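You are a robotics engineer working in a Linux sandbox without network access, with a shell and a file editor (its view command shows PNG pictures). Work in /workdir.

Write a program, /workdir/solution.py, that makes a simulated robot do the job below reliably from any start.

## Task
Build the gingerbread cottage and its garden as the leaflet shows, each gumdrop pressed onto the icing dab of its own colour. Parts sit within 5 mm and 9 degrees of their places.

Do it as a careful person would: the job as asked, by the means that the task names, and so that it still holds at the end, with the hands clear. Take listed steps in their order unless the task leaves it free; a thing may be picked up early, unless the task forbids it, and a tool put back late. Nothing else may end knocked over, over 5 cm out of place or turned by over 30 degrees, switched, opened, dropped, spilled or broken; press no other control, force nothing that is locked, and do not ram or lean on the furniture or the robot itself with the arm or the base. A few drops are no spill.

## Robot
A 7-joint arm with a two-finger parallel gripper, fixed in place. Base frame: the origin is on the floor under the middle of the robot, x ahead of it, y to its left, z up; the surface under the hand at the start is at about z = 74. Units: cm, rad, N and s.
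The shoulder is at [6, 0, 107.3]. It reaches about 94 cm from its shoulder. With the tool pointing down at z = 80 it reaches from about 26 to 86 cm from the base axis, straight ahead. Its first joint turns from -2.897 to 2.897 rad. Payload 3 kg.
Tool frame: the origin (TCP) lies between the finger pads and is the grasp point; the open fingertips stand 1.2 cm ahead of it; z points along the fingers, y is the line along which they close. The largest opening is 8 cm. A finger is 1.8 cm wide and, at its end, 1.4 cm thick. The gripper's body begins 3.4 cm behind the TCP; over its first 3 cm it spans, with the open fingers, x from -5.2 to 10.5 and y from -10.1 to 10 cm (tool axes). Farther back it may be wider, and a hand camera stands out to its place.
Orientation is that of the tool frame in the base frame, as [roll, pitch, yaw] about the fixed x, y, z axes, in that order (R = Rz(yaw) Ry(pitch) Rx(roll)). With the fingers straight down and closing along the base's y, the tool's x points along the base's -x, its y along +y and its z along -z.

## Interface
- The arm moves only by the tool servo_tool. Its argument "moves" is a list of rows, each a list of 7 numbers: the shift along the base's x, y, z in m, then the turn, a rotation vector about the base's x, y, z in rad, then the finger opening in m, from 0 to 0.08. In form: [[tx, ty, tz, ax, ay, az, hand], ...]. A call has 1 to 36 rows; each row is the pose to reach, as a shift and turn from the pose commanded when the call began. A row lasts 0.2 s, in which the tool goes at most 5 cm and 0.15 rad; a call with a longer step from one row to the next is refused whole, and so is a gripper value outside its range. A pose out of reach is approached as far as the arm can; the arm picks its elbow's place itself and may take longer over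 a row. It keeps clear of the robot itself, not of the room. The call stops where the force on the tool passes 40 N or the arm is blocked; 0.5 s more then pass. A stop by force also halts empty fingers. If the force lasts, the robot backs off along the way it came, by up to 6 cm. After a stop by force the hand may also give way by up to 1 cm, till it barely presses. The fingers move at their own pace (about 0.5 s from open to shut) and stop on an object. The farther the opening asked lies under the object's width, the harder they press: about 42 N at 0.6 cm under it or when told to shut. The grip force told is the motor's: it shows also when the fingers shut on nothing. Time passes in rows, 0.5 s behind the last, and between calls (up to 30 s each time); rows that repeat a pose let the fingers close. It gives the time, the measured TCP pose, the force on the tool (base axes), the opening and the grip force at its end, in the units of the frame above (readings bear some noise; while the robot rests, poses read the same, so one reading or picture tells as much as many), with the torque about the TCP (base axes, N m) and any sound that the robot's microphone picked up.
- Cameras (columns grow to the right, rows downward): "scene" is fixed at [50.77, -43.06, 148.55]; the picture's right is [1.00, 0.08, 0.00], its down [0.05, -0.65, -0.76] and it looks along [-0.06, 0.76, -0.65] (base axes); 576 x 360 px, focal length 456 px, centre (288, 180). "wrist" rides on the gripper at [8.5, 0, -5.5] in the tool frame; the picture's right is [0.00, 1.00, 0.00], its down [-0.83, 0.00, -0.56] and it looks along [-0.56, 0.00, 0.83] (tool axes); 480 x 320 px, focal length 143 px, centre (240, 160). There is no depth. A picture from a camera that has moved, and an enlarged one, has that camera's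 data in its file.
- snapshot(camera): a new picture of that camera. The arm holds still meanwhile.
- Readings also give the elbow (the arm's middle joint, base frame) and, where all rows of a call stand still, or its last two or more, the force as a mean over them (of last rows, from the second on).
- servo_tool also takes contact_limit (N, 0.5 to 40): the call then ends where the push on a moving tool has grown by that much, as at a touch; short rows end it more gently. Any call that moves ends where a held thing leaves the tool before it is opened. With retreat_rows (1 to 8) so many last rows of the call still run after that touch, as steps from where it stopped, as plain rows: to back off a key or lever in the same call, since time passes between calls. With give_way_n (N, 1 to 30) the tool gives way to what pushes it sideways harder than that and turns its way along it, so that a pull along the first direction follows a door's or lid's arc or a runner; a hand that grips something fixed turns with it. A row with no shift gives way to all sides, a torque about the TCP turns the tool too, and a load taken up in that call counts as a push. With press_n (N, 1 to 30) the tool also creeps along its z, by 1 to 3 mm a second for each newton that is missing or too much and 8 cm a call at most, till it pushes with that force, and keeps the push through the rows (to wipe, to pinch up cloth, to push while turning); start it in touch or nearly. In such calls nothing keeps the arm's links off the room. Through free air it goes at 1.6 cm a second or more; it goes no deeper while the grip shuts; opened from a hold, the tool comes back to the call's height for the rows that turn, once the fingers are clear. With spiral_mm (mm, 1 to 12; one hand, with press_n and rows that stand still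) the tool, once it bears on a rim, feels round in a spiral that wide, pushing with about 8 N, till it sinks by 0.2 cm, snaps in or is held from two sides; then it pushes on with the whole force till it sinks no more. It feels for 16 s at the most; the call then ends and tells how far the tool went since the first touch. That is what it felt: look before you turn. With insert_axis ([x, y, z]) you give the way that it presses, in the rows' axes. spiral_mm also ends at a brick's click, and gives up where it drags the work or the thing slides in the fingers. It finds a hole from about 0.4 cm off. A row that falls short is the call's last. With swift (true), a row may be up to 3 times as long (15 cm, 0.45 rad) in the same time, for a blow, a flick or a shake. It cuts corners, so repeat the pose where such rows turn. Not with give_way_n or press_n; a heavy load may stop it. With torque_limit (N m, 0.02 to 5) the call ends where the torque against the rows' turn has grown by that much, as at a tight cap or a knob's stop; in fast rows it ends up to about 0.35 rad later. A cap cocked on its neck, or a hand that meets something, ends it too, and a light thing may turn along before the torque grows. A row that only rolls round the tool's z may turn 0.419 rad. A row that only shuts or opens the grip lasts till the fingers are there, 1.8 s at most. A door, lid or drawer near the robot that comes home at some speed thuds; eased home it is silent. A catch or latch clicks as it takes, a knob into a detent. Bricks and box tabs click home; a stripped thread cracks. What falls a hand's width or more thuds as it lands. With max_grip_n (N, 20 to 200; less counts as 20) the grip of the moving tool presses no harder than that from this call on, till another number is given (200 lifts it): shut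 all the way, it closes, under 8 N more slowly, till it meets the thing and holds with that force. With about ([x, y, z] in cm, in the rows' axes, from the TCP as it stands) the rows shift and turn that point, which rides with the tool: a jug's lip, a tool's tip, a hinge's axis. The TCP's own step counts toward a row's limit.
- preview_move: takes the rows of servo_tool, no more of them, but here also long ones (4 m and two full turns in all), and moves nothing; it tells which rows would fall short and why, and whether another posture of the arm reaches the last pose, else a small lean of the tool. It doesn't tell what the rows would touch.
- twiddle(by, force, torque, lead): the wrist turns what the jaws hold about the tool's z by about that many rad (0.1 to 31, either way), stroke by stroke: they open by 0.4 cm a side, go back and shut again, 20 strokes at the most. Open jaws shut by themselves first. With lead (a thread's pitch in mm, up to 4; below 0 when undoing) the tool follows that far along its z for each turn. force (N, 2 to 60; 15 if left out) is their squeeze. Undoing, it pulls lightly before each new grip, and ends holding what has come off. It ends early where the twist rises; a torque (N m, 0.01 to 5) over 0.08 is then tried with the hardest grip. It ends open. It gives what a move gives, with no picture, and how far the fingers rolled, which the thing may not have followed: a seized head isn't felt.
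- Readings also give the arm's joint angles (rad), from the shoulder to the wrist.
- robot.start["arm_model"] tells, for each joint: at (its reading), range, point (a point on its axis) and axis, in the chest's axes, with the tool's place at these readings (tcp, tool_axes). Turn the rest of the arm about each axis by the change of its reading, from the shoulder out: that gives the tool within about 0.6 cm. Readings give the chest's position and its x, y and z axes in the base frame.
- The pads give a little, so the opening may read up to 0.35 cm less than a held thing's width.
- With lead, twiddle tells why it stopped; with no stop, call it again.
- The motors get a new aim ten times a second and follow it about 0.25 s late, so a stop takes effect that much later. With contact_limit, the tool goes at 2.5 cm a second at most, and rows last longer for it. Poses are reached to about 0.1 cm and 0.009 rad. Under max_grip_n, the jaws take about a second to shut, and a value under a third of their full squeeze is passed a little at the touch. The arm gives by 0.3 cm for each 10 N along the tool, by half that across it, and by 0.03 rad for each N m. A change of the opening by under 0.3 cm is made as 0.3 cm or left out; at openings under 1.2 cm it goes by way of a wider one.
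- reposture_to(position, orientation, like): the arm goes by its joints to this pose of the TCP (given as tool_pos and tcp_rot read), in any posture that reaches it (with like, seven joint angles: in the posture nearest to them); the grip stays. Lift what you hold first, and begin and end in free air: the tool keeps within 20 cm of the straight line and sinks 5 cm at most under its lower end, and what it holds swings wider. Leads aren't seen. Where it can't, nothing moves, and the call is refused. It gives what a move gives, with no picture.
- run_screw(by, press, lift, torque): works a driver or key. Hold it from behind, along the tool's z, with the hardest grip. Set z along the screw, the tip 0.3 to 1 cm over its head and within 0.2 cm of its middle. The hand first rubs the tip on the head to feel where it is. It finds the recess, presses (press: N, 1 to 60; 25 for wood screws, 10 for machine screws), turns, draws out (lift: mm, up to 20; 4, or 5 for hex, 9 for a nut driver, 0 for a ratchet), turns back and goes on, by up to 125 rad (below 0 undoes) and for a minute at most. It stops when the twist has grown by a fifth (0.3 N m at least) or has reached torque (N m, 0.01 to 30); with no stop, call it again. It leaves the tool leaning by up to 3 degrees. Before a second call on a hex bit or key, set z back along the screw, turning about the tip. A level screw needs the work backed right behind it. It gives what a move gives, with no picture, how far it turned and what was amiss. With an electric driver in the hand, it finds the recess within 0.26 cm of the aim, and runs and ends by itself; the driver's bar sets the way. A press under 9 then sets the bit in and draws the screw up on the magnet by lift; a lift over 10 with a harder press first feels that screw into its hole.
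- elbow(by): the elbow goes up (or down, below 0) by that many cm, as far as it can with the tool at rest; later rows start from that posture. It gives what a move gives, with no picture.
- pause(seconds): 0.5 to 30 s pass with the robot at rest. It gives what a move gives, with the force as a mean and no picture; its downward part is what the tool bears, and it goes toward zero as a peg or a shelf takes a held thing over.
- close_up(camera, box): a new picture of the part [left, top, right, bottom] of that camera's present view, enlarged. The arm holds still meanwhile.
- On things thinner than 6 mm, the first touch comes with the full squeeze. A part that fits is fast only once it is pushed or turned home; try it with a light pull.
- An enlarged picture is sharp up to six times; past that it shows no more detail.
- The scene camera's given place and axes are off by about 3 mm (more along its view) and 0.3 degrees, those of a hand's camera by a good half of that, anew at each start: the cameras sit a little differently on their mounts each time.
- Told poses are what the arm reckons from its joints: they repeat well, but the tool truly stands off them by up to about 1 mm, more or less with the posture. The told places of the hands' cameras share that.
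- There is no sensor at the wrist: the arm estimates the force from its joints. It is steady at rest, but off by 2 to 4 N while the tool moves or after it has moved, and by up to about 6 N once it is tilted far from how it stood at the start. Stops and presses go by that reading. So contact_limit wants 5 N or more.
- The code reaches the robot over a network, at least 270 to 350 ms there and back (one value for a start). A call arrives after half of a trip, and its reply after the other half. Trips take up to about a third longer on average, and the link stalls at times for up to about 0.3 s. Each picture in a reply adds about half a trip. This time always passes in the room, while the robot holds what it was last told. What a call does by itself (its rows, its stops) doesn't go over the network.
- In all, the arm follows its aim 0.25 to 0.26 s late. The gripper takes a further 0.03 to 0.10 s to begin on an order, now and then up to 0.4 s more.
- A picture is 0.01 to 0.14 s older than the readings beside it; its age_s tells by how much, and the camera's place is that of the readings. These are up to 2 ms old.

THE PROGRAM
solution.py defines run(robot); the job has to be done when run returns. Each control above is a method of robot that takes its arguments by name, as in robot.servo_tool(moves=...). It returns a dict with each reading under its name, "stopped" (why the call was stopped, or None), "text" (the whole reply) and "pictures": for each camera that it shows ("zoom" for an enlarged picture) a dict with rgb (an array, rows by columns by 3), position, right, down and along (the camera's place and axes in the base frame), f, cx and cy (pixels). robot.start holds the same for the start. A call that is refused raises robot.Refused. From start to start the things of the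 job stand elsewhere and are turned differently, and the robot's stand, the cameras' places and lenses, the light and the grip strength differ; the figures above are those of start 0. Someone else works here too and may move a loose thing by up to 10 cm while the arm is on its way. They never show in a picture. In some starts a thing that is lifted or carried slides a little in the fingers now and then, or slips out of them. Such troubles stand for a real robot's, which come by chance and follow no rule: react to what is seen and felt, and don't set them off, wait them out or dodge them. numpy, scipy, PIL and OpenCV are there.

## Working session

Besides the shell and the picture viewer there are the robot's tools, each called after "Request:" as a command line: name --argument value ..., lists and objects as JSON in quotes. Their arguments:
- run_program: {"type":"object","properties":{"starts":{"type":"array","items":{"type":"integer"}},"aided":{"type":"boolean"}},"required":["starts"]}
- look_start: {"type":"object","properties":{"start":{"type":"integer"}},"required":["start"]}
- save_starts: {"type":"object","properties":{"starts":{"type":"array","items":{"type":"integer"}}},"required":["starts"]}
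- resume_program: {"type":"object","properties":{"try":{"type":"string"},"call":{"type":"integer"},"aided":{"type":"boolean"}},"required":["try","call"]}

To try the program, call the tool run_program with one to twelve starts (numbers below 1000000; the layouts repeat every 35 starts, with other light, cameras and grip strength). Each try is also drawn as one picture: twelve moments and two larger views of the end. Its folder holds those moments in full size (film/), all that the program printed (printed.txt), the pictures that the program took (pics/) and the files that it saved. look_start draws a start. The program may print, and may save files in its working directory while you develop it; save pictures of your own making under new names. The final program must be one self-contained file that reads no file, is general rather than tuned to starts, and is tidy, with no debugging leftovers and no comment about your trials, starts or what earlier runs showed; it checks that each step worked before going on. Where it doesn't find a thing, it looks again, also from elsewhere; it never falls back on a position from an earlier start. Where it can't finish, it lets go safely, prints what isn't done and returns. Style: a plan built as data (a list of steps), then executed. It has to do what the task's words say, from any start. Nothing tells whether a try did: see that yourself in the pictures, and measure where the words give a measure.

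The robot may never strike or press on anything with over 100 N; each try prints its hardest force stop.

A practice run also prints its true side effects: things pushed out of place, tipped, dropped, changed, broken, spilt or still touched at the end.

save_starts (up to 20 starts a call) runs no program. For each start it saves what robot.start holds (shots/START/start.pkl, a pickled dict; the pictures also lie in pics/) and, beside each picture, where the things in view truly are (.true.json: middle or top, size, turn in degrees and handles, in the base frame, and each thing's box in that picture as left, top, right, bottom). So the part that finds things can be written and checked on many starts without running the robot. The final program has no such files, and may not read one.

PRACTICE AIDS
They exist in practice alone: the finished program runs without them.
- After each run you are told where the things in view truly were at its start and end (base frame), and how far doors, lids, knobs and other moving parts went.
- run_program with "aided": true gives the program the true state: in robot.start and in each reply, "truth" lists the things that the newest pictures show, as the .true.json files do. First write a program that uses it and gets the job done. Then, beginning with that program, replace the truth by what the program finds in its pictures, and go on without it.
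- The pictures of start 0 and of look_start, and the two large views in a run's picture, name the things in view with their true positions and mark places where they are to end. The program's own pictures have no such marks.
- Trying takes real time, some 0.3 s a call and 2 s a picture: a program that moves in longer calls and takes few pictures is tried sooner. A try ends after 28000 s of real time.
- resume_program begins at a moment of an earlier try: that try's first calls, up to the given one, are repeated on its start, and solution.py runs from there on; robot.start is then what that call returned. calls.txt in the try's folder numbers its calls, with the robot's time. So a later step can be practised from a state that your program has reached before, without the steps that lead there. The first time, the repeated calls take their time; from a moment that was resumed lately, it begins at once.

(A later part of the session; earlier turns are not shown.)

Request:
run_program --starts '[192,208,201]' --aided true

```text
start 192: the program ran to its end; ended at 175 s after 95 calls; force stops 0; side effects: gb tree0 broken; gb tree1 broken; gb door broken; picture: runs/196_start192/film.png
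truly, at the start (base frame, cm): iced cake board middle [48.1, 44.4, 75.1], turned -43.0 degrees; gingerbread side wall middle [33.3, 65.2, 78.2], turned 21.0 degrees; doorway gable middle [30.6, 72.2, 79.7], turned 21.0 degrees; gingerbread roof panel middle [22.6, 52.9, 75.0], turned 57.0 degrees; gingerbread fence middle [66.3, 35.5, 76.9], turned 45.0 degrees; gingerbread side wall middle [34.7, 61.6, 78.2], turned 21.0 degrees; window gable middle [32.0, 68.7, 79.7], turned 21.0 degrees; gingerbread roof panel middle [9.2, 71.0, 75.0], turned -91.0 degrees; gingerbread fence middle [68.9, 33.0, 76.9], turned 45.0 degrees; forked tree half middle [76.5, 25.3, 78.8], turned 45.0 degrees; pointed tree half middle [74.0, 27.9, 79.1], turned 45.0 degrees; red gingerbread door middle [71.4, 30.4, 77.3], turned 45.0 degrees; wafer roll middle [75.9, 9.5, 74.7], turned -79.0 degrees; red gumdrop middle [43.4, 24.7, 75.0], turned -80.0 degrees; yellow gumdrop middle [68.8, 47.1, 75.0], turned -6.0 degrees; green gumdrop middle [56.7, 9.2, 75.0], turned -125.0 degrees
truly, at the end (base frame, cm): iced cake board middle [48.1, 44.4, 75.1], turned -43.0 degrees; gingerbread side wall middle [33.3, 65.2, 78.2], turned 21.0 degrees; doorway gable middle [30.6, 72.2, 79.7], turned 21.0 degrees; gingerbread roof panel middle [22.6, 52.9, 75.0], turned 57.0 degrees; gingerbread fence middle [65.7, 34.9, 76.9], turned 51.0 degrees; gingerbread side wall middle [34.7, 61.6, 78.2], turned 21.0 degrees; window gable middle [32.0, 68.7, 79.7], turned 21.0 degrees; gingerbread roof panel middle [9.2, 71.0, 75.0], turned -91.0 degrees; gingerbread fence middle [68.4, 32.6, 76.9], turned 51.0 degrees; forked tree half middle [-204.6, -2227.4, -5996.0], turned 45.0 degrees; pointed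 tree half middle [-275.3, -2298.2, -5995.7], turned 48.0 degrees; red gingerbread door middle [-346.0, -2368.9, -5997.5], turned 51.0 degrees; wafer roll middle [75.9, 9.5, 74.7], turned -79.0 degrees; red gumdrop middle [43.4, 24.7, 75.0], turned -80.0 degrees; yellow gumdrop middle [68.8, 47.1, 75.0], turned -6.0 degrees; purple gumdrop middle [73.6, 38.4, 75.0], turned -65.0 degrees

forked : [X first 0.76/35/1.2]
pointed: 0.59/8/1.2>1.49 LH:0.59/8 LHY:0.59/8 [X LHW #2 1.02/35/1.2]
door: 0.59/7/1.2>1.29 [X P #1 0.99/29/2.0]

start 208: the program ran to its end; ended at 279 s after 153 calls; force stops 0; side effects: gb tree1 broken; gb door broken; picture: runs/196_start208/film.png
truly, at the start (base frame, cm): iced cake board middle [33.3, 48.0, 75.1], turned -45.0 degrees; gingerbread side wall middle [18.3, 72.5, 78.2], turned 35.0 degrees; doorway gable middle [14.0, 78.7, 79.7], turned 35.0 degrees; gingerbread roof panel middle [7.5, 59.2, 75.0], turned -180.0 degrees; gingerbread fence middle [52.2, 34.9, 76.9], turned 47.0 degrees; gingerbread side wall middle [20.5, 69.4, 78.2], turned 35.0 degrees; window gable middle [16.1, 75.6, 79.7], turned 35.0 degrees; gingerbread roof panel middle [-4.3, 71.4, 75.0], turned 53.0 degrees; gingerbread fence middle [54.8, 32.5, 76.9], turned 47.0 degrees; forked tree half middle [62.6, 25.0, 78.8], turned 47.0 degrees; pointed tree half middle [60.0, 27.5, 79.1], turned 47.0 degrees; red gingerbread door middle [57.4, 30.0, 77.3], turned 47.0 degrees; wafer roll middle [74.2, 27.8, 74.7], turned -107.0 degrees; red gumdrop middle [72.2, 19.0, 75.0], turned -156.0 degrees; yellow gumdrop middle [33.5, 19.5, 75.0], turned 76.0 degrees; green gumdrop middle [40.6, 29.8, 75.0], turned 139.0 degrees
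truly, at the end (base frame, cm): iced cake board middle [33.3, 48.0, 75.1], turned -45.0 degrees; gingerbread side wall middle [18.3, 72.5, 78.2], turned 35.0 degrees; doorway gable middle [14.0, 78.7, 79.7], turned 35.0 degrees; gingerbread roof panel middle [7.5, 59.2, 75.0], turned -180.0 degrees; gingerbread fence middle [52.0, 34.8, 76.9], turned 46.0 degrees; gingerbread side wall middle [20.5, 69.4, 78.2], turned 35.0 degrees; window gable middle [16.1, 75.6, 79.7], turned 35.0 degrees; gingerbread roof panel middle [-4.3, 71.4, 75.0], turned 53.0 degrees; gingerbread fence middle [54.7, 32.5, 76.9], turned 46.0 degrees; forked tree half middle [62.6, 25.1, 78.8], turned 48.0 degrees; pointed tree half middle [-289.9, -2298.1, -5995.7], turned 44.0 degrees; red gingerbread door middle [-360.6, -2368.8, -5997.5], turned 46.0 degrees; wafer roll middle [74.2, 27.8, 74.7], turned -107.0 degrees; red gumdrop middle [72.2, 19.0, 75.0], turned -156.0 degrees; yellow gumdrop middle [33.5, 19.5, 75.0], turned 76.0 degrees; green gumdrop middle [40.6, 29.8, 75.0], turned 139.0 degrees

forked : 0.59/8/1.1>1.52 LHW:0.59/7 LHY:0.59/8 LHB:0.59/8 P:0.59/8 I:0.59/7
pointed: 0.59/7/1.2>1.48 LH:0.59/7 LHY:0.59/8 LHW:0.59/7 [X P #1 0.7/20/1.9]
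door: 0.55/7/1.1>1.26 [X P #1 0.74/21/1.6]

start 201: the program ran to its end; ended at 260 s after 146 calls; force stops 0; side effects: gb tree0 broken; gb tree1 broken; gb door broken; picture: runs/196_start201/film.png
truly, at the start (base frame, cm): iced cake board middle [46.8, 31.6, 75.1], turned 46.0 degrees; gingerbread side wall middle [33.9, 53.1, 78.2], turned 54.0 degrees; doorway gable middle [27.7, 57.5, 79.7], turned 54.0 degrees; gingerbread roof panel middle [20.4, 40.4, 75.0], turned 82.0 degrees; gingerbread fence middle [64.0, 24.8, 76.9], turned 46.0 degrees; gingerbread side wall middle [37.0, 50.9, 78.2], turned 54.0 degrees; window gable middle [30.8, 55.3, 79.7], turned 54.0 degrees; gingerbread roof panel middle [19.3, 66.7, 75.0], turned 9.0 degrees; gingerbread fence middle [66.6, 22.3, 76.9], turned 46.0 degrees; forked tree half middle [74.4, 14.8, 78.8], turned 46.0 degrees; pointed tree half middle [71.8, 17.3, 79.1], turned 46.0 degrees; red gingerbread door middle [69.2, 19.8, 77.3], turned 46.0 degrees; wafer roll middle [52.7, 2.3, 74.7], turned 110.0 degrees; red gumdrop middle [63.8, 12.9, 75.5], turned 71.0 degrees; yellow gumdrop middle [59.7, 15.9, 75.5], turned 91.0 degrees; green gumdrop middle [78.9, 9.2, 75.0], turned 172.0 degrees
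truly, at the end (base frame, cm): iced cake board middle [46.8, 31.6, 75.1], turned 46.0 degrees; gingerbread side wall middle [33.9, 53.1, 78.2], turned 54.0 degrees; doorway gable middle [27.7, 57.5, 79.7], turned 54.0 degrees; gingerbread roof panel middle [20.4, 40.4, 75.0], turned 82.0 degrees; gingerbread fence middle [64.1, 24.9, 76.9], turned 44.0 degrees; gingerbread side wall middle [37.0, 50.9, 78.2], turned 54.0 degrees; window gable middle [30.8, 55.3, 79.7], turned 54.0 degrees; gingerbread roof panel middle [19.3, 66.7, 75.0], turned 9.0 degrees; gingerbread fence middle [66.8, 22.5, 76.9], turned 45.0 degrees; forked tree half middle [-204.6, -2241.6, -5996.0], turned 46.0 degrees; pointed tree half middle [-275.3, -2312.3, -5995.7], turned 45.0 degrees; red gingerbread door middle [-346.0, -2383.0, -5997.5], turned 44.0 degrees; wafer roll middle [52.7, 2.3, 74.7], turned 110.0 degrees; green gumdrop middle [78.9, 9.2, 75.0], turned 172.0 degrees; purple gumdrop middle [77.8, 28.3, 75.0], turned 60.0 degrees; narrow slotted block middle [69.4, 20.0, 75.0], turned -46.0 degrees

forked : 0.6/8/1.2>1.5 LHW:0.6/8 LHY:0.6/8 [X LHB #2 0.66/39/1.4]
pointed: 0.6/8/1.1>1.5 LH:0.6/8 LHY:0.6/8 LHW:0.6/8 [X P #1 0.72/41/1.1]
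door: 0.57/7/1.1>1.26 [X P #1 0.66/19/2.0]
```

```bash
cd /workdir; wc -l src/*; cat mk.sh; cat dev/main.py; cat src/a_core.py src/e_plan.py
```

```text
  227 src/a_core.py
  177 src/b_shapes.py
  270 src/c_view.py
  280 src/d_scene.py
  110 src/e_plan.py
  491 src/f_build.py
 1555 total
#!/bin/sh
cd /workdir; cat src/*.py dev/main.py $1 > solution.py; python3 -m py_compile solution.py && python3 -m pyflakes solution.py 2>/dev/null; true

# ---- dev hook
import pickle, traceback, copy, time as _time
_LOG=open('log.txt','w')
def _f(x):
    if isinstance(x,(np.ndarray,np.floating,float)): return str(np.round(x,3).tolist()).replace(', ',' ')
    return str(x)
class Spy:
    def __init__(s,r): s._r=r; s.start=r.start; s.Refused=r.Refused; s.n=0; s.now=r.start.get('truth',[]); s.rec=[('start',{},s.slim(r.start))]
    def slim(s,rep):
        rep=dict(rep); rep['pictures']={k:{a:b for a,b in p.items() if a!='rgb'} for k,p in rep.get('pictures',{}).items()}; return rep
    def __getattr__(s,k):
        f=getattr(s._r,k)
        def g(**kw):
            rep=f(**kw); s.n+=1; s.rec.append((k,kw,s.slim(rep)))
            if rep.get('truth'): s.now=rep['truth']
            for l in rep['text'].split('\n'):
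                if 'heard' in l: log('SOUND',l[-100:])
            if rep.get('stopped'): log('STOP',str(rep['stopped'])[:100],rep['contact_force'])
            return rep
        return g
SPY=None
def log(*a): _LOG.write(f'{SPY.n if SPY else 0} '+' '.join(_f(x) for x in a)+'\n'); _LOG.flush()
Builder.note=lambda self,*a: log(*a)
Scene.note=lambda self,*a: log(*a)
_do=Builder.do
def _do2(self,step):
    log('=== STEP',step.part,'clock',self.arm.reply['clock'])
    SPY.states[SPY.n]=(PLAN_INDEX(step),[(t.name,None if t.carrier is None else self.things.index(t.carrier),t.local) for t in self.things],self.camera.white,self.camera.amend,self.arm.aim,self.arm.opening)
    return _do(self,step)
PLAN_INDEX=lambda step:[k for k,s in enumerate(PLAN) if s is step][0]
Builder.do=_do2
_run=run
def run(robot):
    global SPY
    SPY=Spy(robot); SPY.states={}
    try: _run(SPY)
    except Exception: log('EXC',traceback.format_exc()[-900:])
    finally:
        log('END clock',SPY.rec[-1][2].get('clock')); pickle.dump((SPY.rec,SPY.states),open('rec.pkl','wb')); pickle.dump(SPY.shots,open('shots.pkl','wb'))
_init=Builder.__init__
def _init2(self,robot):
    _init(self,robot); SPY.b=self; SPY.shots={}
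Builder.__init__=_init2
_shoot=Camera.shoot
def _shoot2(self,points):
    v=_shoot(self,points); b=SPY.b
    SPY.shots[SPY.n]=([(t.name,None if t.carrier is None else b.things.index(t.carrier),t.local) for t in b.things],None if b.held is None else b.things.index(b.held),b.hold,self.white,self.amend,b.arm.aim,b.arm.gap)
    return v
Camera.shoot=_shoot2
import contextlib
import itertools
from collections import namedtuple

import cv2
import numpy as np
from scipy import ndimage
from scipy.spatial import cKDTree
from scipy.spatial.transform import Rotation

TABLE = 74.0
UP = np.array([0.0, 0.0, 1.0])


class Trouble(Exception):
    """Something didn't go as it should."""


# ------------------------------------------------------------------ poses (4 x 4, cm)

def pose(at=(0, 0, 0), turn=(0, 0, 0)):
    T = np.eye(4)
    T[:3, :3] = cv2.Rodrigues(np.array(turn, float))[0]
    T[:3, 3] = at
    return T


def shift(x=0.0, y=0.0, z=0.0):
    return pose((x, y, z))


def rot(x=0.0, y=0.0, z=0.0):
    return pose(turn=(x, y, z))


def inv(T):
    U = np.eye(4)
    U[:3, :3] = T[:3, :3].T
    U[:3, 3] = -T[:3, :3].T @ T[:3, 3]
    return U


def apply(T, points):
    return np.asarray(points, float) @ T[:3, :3].T + T[:3, 3]


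def rotvec(T):
    return Rotation.from_matrix(T[:3, :3]).as_rotvec()


def yaw_of(T):
    return np.arctan2(T[1, 0], T[0, 0])


def wrap(angle):
    return (angle + np.pi) % (2 * np.pi) - np.pi


def unit(v):
    return v / np.maximum(np.linalg.norm(v, axis=-1, keepdims=True), 1e-9)


def lean(tool):
    """How far the fingers point away from straight down."""
    return np.arctan2(np.hypot(*tool[:2, 2]), -tool[2, 2])


def hand_down(heading, tilt=0.0):
    """Fingers down, the camera looking along heading; tilt swings the fingers that way."""
    return rot(z=heading) @ rot(y=np.pi - tilt)


# ------------------------------------------------------------------ the arm

class Arm:
    """Kinematics and motion. Keeps the commanded pose, from which the rows count."""

    def __init__(self, robot):
        self.robot = robot
        start, model = robot.start, robot.start["arm_model"]
        chest = shift(*start["chest position"])
        chest[:3, :3] = np.array(start["chest axes"]).T
        self.points = apply(chest, model["point"])
        self.axes = unit(np.array(model["axis"]) @ chest[:3, :3].T)
        self.zero = np.array(model["at"])
        self.limits = np.array(model["range"])
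        self.shoulder = self.points[0]
        self.read(start)
        self.home = self.tool.copy()
        self.aim = self.tool.copy()
        self.opening = 8.0
        self.heard = ""
        self.trust = 0.0

    def read(self, reply):
        self.reply = reply
        self.tool = shift(*reply["tool_pos"])
        self.tool[:3, :3] = Rotation.from_euler("xyz", reply["tcp_rot"]).as_matrix()
        self.joints = np.array(reply["joint angles"])
        self.force = np.array(reply["contact_force"])
        self.gap, self.grip_force = reply["finger_gap"], reply["finger_force"]

    def rebase(self, seen):
        """Brings the commanded pose in line with the finer pose that comes with a picture."""
        position = self.trust * self.aim[:3, 3] + (1 - self.trust) * seen[:3, 3]
        self.aim = seen.copy()
        self.aim[:3, 3] = position
        self.trust = 0.4

    def azimuth(self, point):
        return np.arctan2(point[1] - self.shoulder[1], point[0] - self.shoulder[0])

    def radius(self, point):
        return np.hypot(*(point[:2] - self.shoulder[:2]))

    def polar(self, azimuth, radius, z):
        return np.array([*(self.shoulder[:2] + radius * np.array([np.cos(azimuth), np.sin(azimuth)])), z])

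    def forward(self, q):
        """The tool's pose, the joints' points and their axes at the angles q."""
        T, points, axes = np.eye(4), [], []
        for point, axis, angle in zip(self.points, self.axes, q - self.zero):
            points.append(apply(T, point))
            axes.append(T[:3, :3] @ axis)
            step = pose(turn=axis * angle)
            step[:3, 3] = point - step[:3, :3] @ point
            T = T @ step
        return T @ self.home, np.array(points), np.array(axes)

    def solve(self, T, margin=0.12):
        """Elbow-up joint angles for the pose T, or None if it needs a joint within margin of its stop or a stretched arm."""
        azimuth = self.azimuth(T[:3, 3])
        middle = self.limits[6].mean()
        roll = middle + wrap(azimuth - np.arctan2(-T[0, 1], T[1, 1]) - middle)
        q = np.array([azimuth, 0.5, 0.0, 1.6, 0.0, 1.0, roll])
        low, high = self.limits[:, 0] + margin, self.limits[:, 1] - margin
        low[3] = 0.53 + margin
        for _ in range(40):
            now, points, axes = self.forward(q)
            error = np.r_[T[:3, 3] - now[:3, 3], 30 * rotvec(T @ inv(now))]
            if np.abs(error).max() < 0.05:
                q[6] = middle + wrap(q[6] - middle)
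                return q if low[6] < q[6] < high[6] else None
            J = np.c_[np.cross(axes, now[:3, 3] - points), 30 * axes].T
            step = J.T @ np.linalg.solve(J @ J.T + 2 * np.eye(6), error)
            q += step * min(1, 0.5 / np.abs(step).max())
            q[:6] = np.clip(q[:6], low[:6], high[:6])
        return None

    def line(self, start, end, step=4.0, swing=0.13):
        """Poses along the straight way from start to end."""
        way, turn = end[:3, 3] - start[:3, 3], rotvec(end @ inv(start))
        count = int(max(1, np.ceil(np.linalg.norm(way) / step), np.ceil(np.linalg.norm(turn) / swing)))
        poses = []
        for share in np.arange(1, count + 1) / count:
            T = pose(turn=turn * share) @ start
            T[:3, 3] = start[:3, 3] + way * share
            poses.append(T)
        return poses

    def arc(self, start, end, joints, inward):
        """Poses round the shoulder from start to end, rolling the way that leads to the joint angles."""
        (a, lean_a, heading_a), (b, lean_b, heading_b) = (self.stance(T) for T in (start, end))
        b[0] = a[0] + wrap(b[0] - a[0])
        likely = b[0] - a[0] - (0 if joints is None else joints[6] - self.joints[6])
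        spin = likely + wrap(heading_b - heading_a - likely)
        length = np.linalg.norm((b - a) * [max(a[1], b[1]), 1, 1]) + 3 * inward
        turning = abs(spin) + np.linalg.norm(lean_b - lean_a) + abs(b[0] - a[0] - spin) * max(lean(start), lean(end))
        count = int(np.ceil(max(length / 3.6, turning / 0.125)))
        poses = []
        for share in [*(np.arange(count) + 0.5) / max(count, 1), 1]:
            azimuth, radius, z = a + (b - a) * share
            tip = rot(z=azimuth)[:3, :3] @ (lean_a + (lean_b - lean_a) * share)
            at = self.polar(azimuth, radius - inward * np.sin(np.pi * share), z)
            poses.append(pose(at, tip) @ hand_down(heading_a + spin * share))
        return poses

    def stance(self, T):
        """A pose as its azimuth, radius and height, the turn that tips it (in axes that turn with the azimuth), its heading."""
        tip = unit(np.cross(-UP, T[:3, 2])) * lean(T)
        azimuth = self.azimuth(T[:3, 3])
        return (np.array([azimuth, self.radius(T[:3, 3]), T[2, 3]]), rot(z=-azimuth)[:3, :3] @ tip,
                yaw_of(pose(turn=-tip) @ T) + np.pi)

    def follow(self, poses, **options):
        """Sends the poses as rows. Returns why the arm stopped, or None."""
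        poses = list(poses)
        while poses:
            rows = []
            while poses and len(rows) < 36:
                turn = rotvec(poses[0] @ inv(self.aim))
                if rows and np.linalg.norm(turn) > 2.9:
                    break
                last = poses.pop(0)
                rows.append([*(last[:3, 3] - self.aim[:3, 3]) / 100, *turn, self.opening / 100])
            self.read(self.robot.servo_tool(moves=[[float(v) for v in row] for row in rows], **options))
            self.heard += "".join(line for line in self.reply["text"].splitlines() if "heard" in line)
            astray = np.linalg.norm(self.tool[:3, 3] - last[:3, 3]) > 1.0 + 0.08 * np.linalg.norm(self.force)
            if self.reply["stopped"] or astray:
                self.aim, self.trust = self.tool.copy(), 0.0
                if "left the tool" in str(self.reply["stopped"]):
                    raise Trouble("something has slipped out of the fingers")
                return self.reply["stopped"] or "fell short"
            if np.abs(last - self.aim).max() > 2:
                self.trust = 0.0
            self.aim = last
        return None

    def move(self, *ends, step=4.0, swing=0.13, **options):
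        poses = [self.aim]
        for end in ends:
            poses += self.line(poses[-1], end, step, swing)
        return self.follow(poses[1:], **options)

    def twisted(self):
        """Whether the elbow has wandered off sideways or the wrist has flipped over."""
        return abs(self.joints[2]) > 0.6 or abs(self.joints[4]) > 1.3

    def reposture(self, T, joints):
        angles = Rotation.from_matrix(T[:3, :3]).as_euler("xyz")
        self.read(self.robot.reposture_to(position=T[:3, 3].tolist(), orientation=angles.tolist(), like=joints.tolist()))
        self.aim, self.trust = self.tool.copy(), 0.0

    def jaws(self, opening):
        self.opening = opening
        self.follow([self.aim])
        return self.gap


# ------------------------------------------------------------------ the plan

Grip = namedtuple("Grip", "holds opening squeeze width turns")
# depth: how far the part sinks in; play: how far the hand may end short; corner: the one that enters a slot first
Way = namedtuple("Way", "entry descent depth play corner press", defaults=(0.0, 0.7, None, False))
# onto: the biscuits that the part locks into, if they are still free to lean
Step = namedtuple("Step", "part goal way onto", defaults=(None,))

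LEANS = np.arange(-5, 6) * 0.15


def holds(xs, zs, headings=(np.pi,), tilts=LEANS, rolls=(0,), cost=0.0, off_centre=0.015, shallow=0.3):
    """Poses of the tool in a part's axes, with the pads' middle at x, z; the first of each is the best liked."""
    return [(cost + off_centre * x ** 2 + shallow * (z - zs[0]) + 2 * abs(roll),
             shift(x, 0, z) @ hand_down(heading, tilt) @ rot(x=roll) @ shift(z=-0.3))
            for x, z, heading, tilt, roll in itertools.product(xs, zs, headings, tilts, rolls)]


def by_faces(xs, zs, opening=1.5, ends=()):
    options = [hold for places, tilts in ((xs, LEANS), (ends, LEANS / 4))
               for hold in holds(places, zs, (np.pi, 0), tilts, off_centre=0.25, shallow=1.3)]
    return Grip(options, opening, 0.49, 0.6, 2)


def by_sweet():
    """Holds on a roof panel's middle sweet, as deep as they can be with the fingertips 2 mm off the panel."""
    return [hold for heading, tilts, cost in ((np.pi, np.r_[LEANS - 0.05, LEANS + 0.05], 0.0), (np.pi / 2, LEANS, 0.3))
            for tilt in tilts for hold in holds([0], [0.8 + 0.9 * (np.cos(tilt) + abs(np.sin(tilt)))], [heading], [tilt], cost=cost)]


# squeeze: the opening that is asked for to grip (a biscuit bears no more than the lightest grip);
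# width: of the part between the jaws; turns: the ways round in which it is the same
GRIPS = {
    "wall": by_faces([0], [6.35]),
    "window gable": by_faces([0], [8.7, 9.2]),
    "doorway gable": by_faces([0], [8.7, 9.2]),
    "door": by_faces([0, 0.6, -0.6], [4.7, 5.0, 5.25], 1.3),
    "forked tree": by_faces([0], [7.2, 7.6]),
    "pointed tree": by_faces([0], [8.2]),
    "fence": by_faces([0, 0.75, -0.75, 1.5, -1.5, 2.2, -2.2], [3.0, 3.3, 3.6, 3.9], ends=[2.8, -2.8]),
    "roof": Grip(by_sweet(), 2.5, 1.44, 1.66, 2),
    "wafer": Grip(holds([0, 2.5, -2.5, 4.5, -4.5], [1.12, 1.35], rolls=(0, 0.13, -0.13, 0.24, -0.24)), 2.4, 1.2, 1.4, 2),
    **{colour + " gumdrop": Grip(holds([0], [1.42, 1.65]), 3.2, 1.75, 2.0, 24) for colour in DABS},
}


def half_foot(shape):
    return np.abs(shape.cloud[shape.cloud[:, 2] < 0.1, 0]).max()


def into_slot(shape, goal):
    """One corner of the foot enters first and is pushed against the slot's end, which guides the other corner in.

    The part drops the last bit, as bending snaps it.
    """
    reach = half_foot(shape)
    slant = np.clip(0.3 / reach, 0.08, 0.22)

    def corner(inward, height, tilt):
        return goal @ shift(reach - inward, 0, height) @ rot(y=tilt) @ shift(-reach)

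    descent = [corner(0.3, 0.6, slant), corner(-0.2, 0.6, slant), corner(-0.25, 0.55, 0.65 * slant),
               corner(-0.3, 0.45, 0.3 * slant), goal @ shift(0.3, 0, 0.33) @ rot(y=-0.12 / shape.high[2])]
    return Way(corner(0.3, 1.35, slant), descent, 1.0, 0.2, np.array([reach, 0, 0]))


def over_notches(top, depth):
    """Down from above the other biscuits' top; at depth the notches begin to close round the biscuits."""
    def way(_, goal):
        return Way(shift(z=top + 0.8) @ goal, [shift(z=depth + 0.3) @ goal, shift(z=0.2) @ goal], depth, 1.0)

    return way


def onto_rests(_, goal):
    return Way(shift(z=1.7) @ goal, [shift(z=0.22) @ goal])


def onto_icing(_, goal):
    return Way(shift(z=1.2) @ goal, [shift(z=0.05) @ goal], press=True)


def slot(index):
    x, y, half_x, half_y = SLOTS[index]
    return shift(x, y, -1.0) @ rot(z=np.pi / 2 * (half_y > half_x))


def roof(side):
    """A panel on the gables' slopes, against the stops at the eaves."""
    return HOUSE @ rot(z=side) @ shift(6.56, 0, 4.48) @ rot(y=np.radians(40)) @ shift(-4.15)


HOUSE = shift(-4.5, 3.5)
PLAN = [
    Step("wall", slot(0), into_slot),
    Step("wall", slot(1), into_slot),
    Step("window gable", HOUSE @ shift(y=4.8), over_notches(5.9, 2.9), "wall"),
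    Step("doorway gable", HOUSE @ shift(y=-4.8), over_notches(5.9, 2.9)),
    Step("door", slot(2), into_slot),
    Step("roof", roof(0), onto_rests),
    Step("roof", roof(np.pi), onto_rests),
    Step("wafer", HOUSE @ shift(z=9.9) @ rot(z=np.pi / 2), onto_rests),
    Step("forked tree", slot(3), into_slot),
    Step("pointed tree", slot(3) @ shift(z=1.0) @ rot(z=np.pi / 2), over_notches(7.0, 3.4), "forked tree"),
    Step("fence", slot(4), into_slot),
    Step("fence", slot(5), into_slot),
    *(Step(colour + " gumdrop", shift(*DABS[colour], 0.3), onto_icing) for colour in ("red", "yellow", "green", "purple")),
]
```

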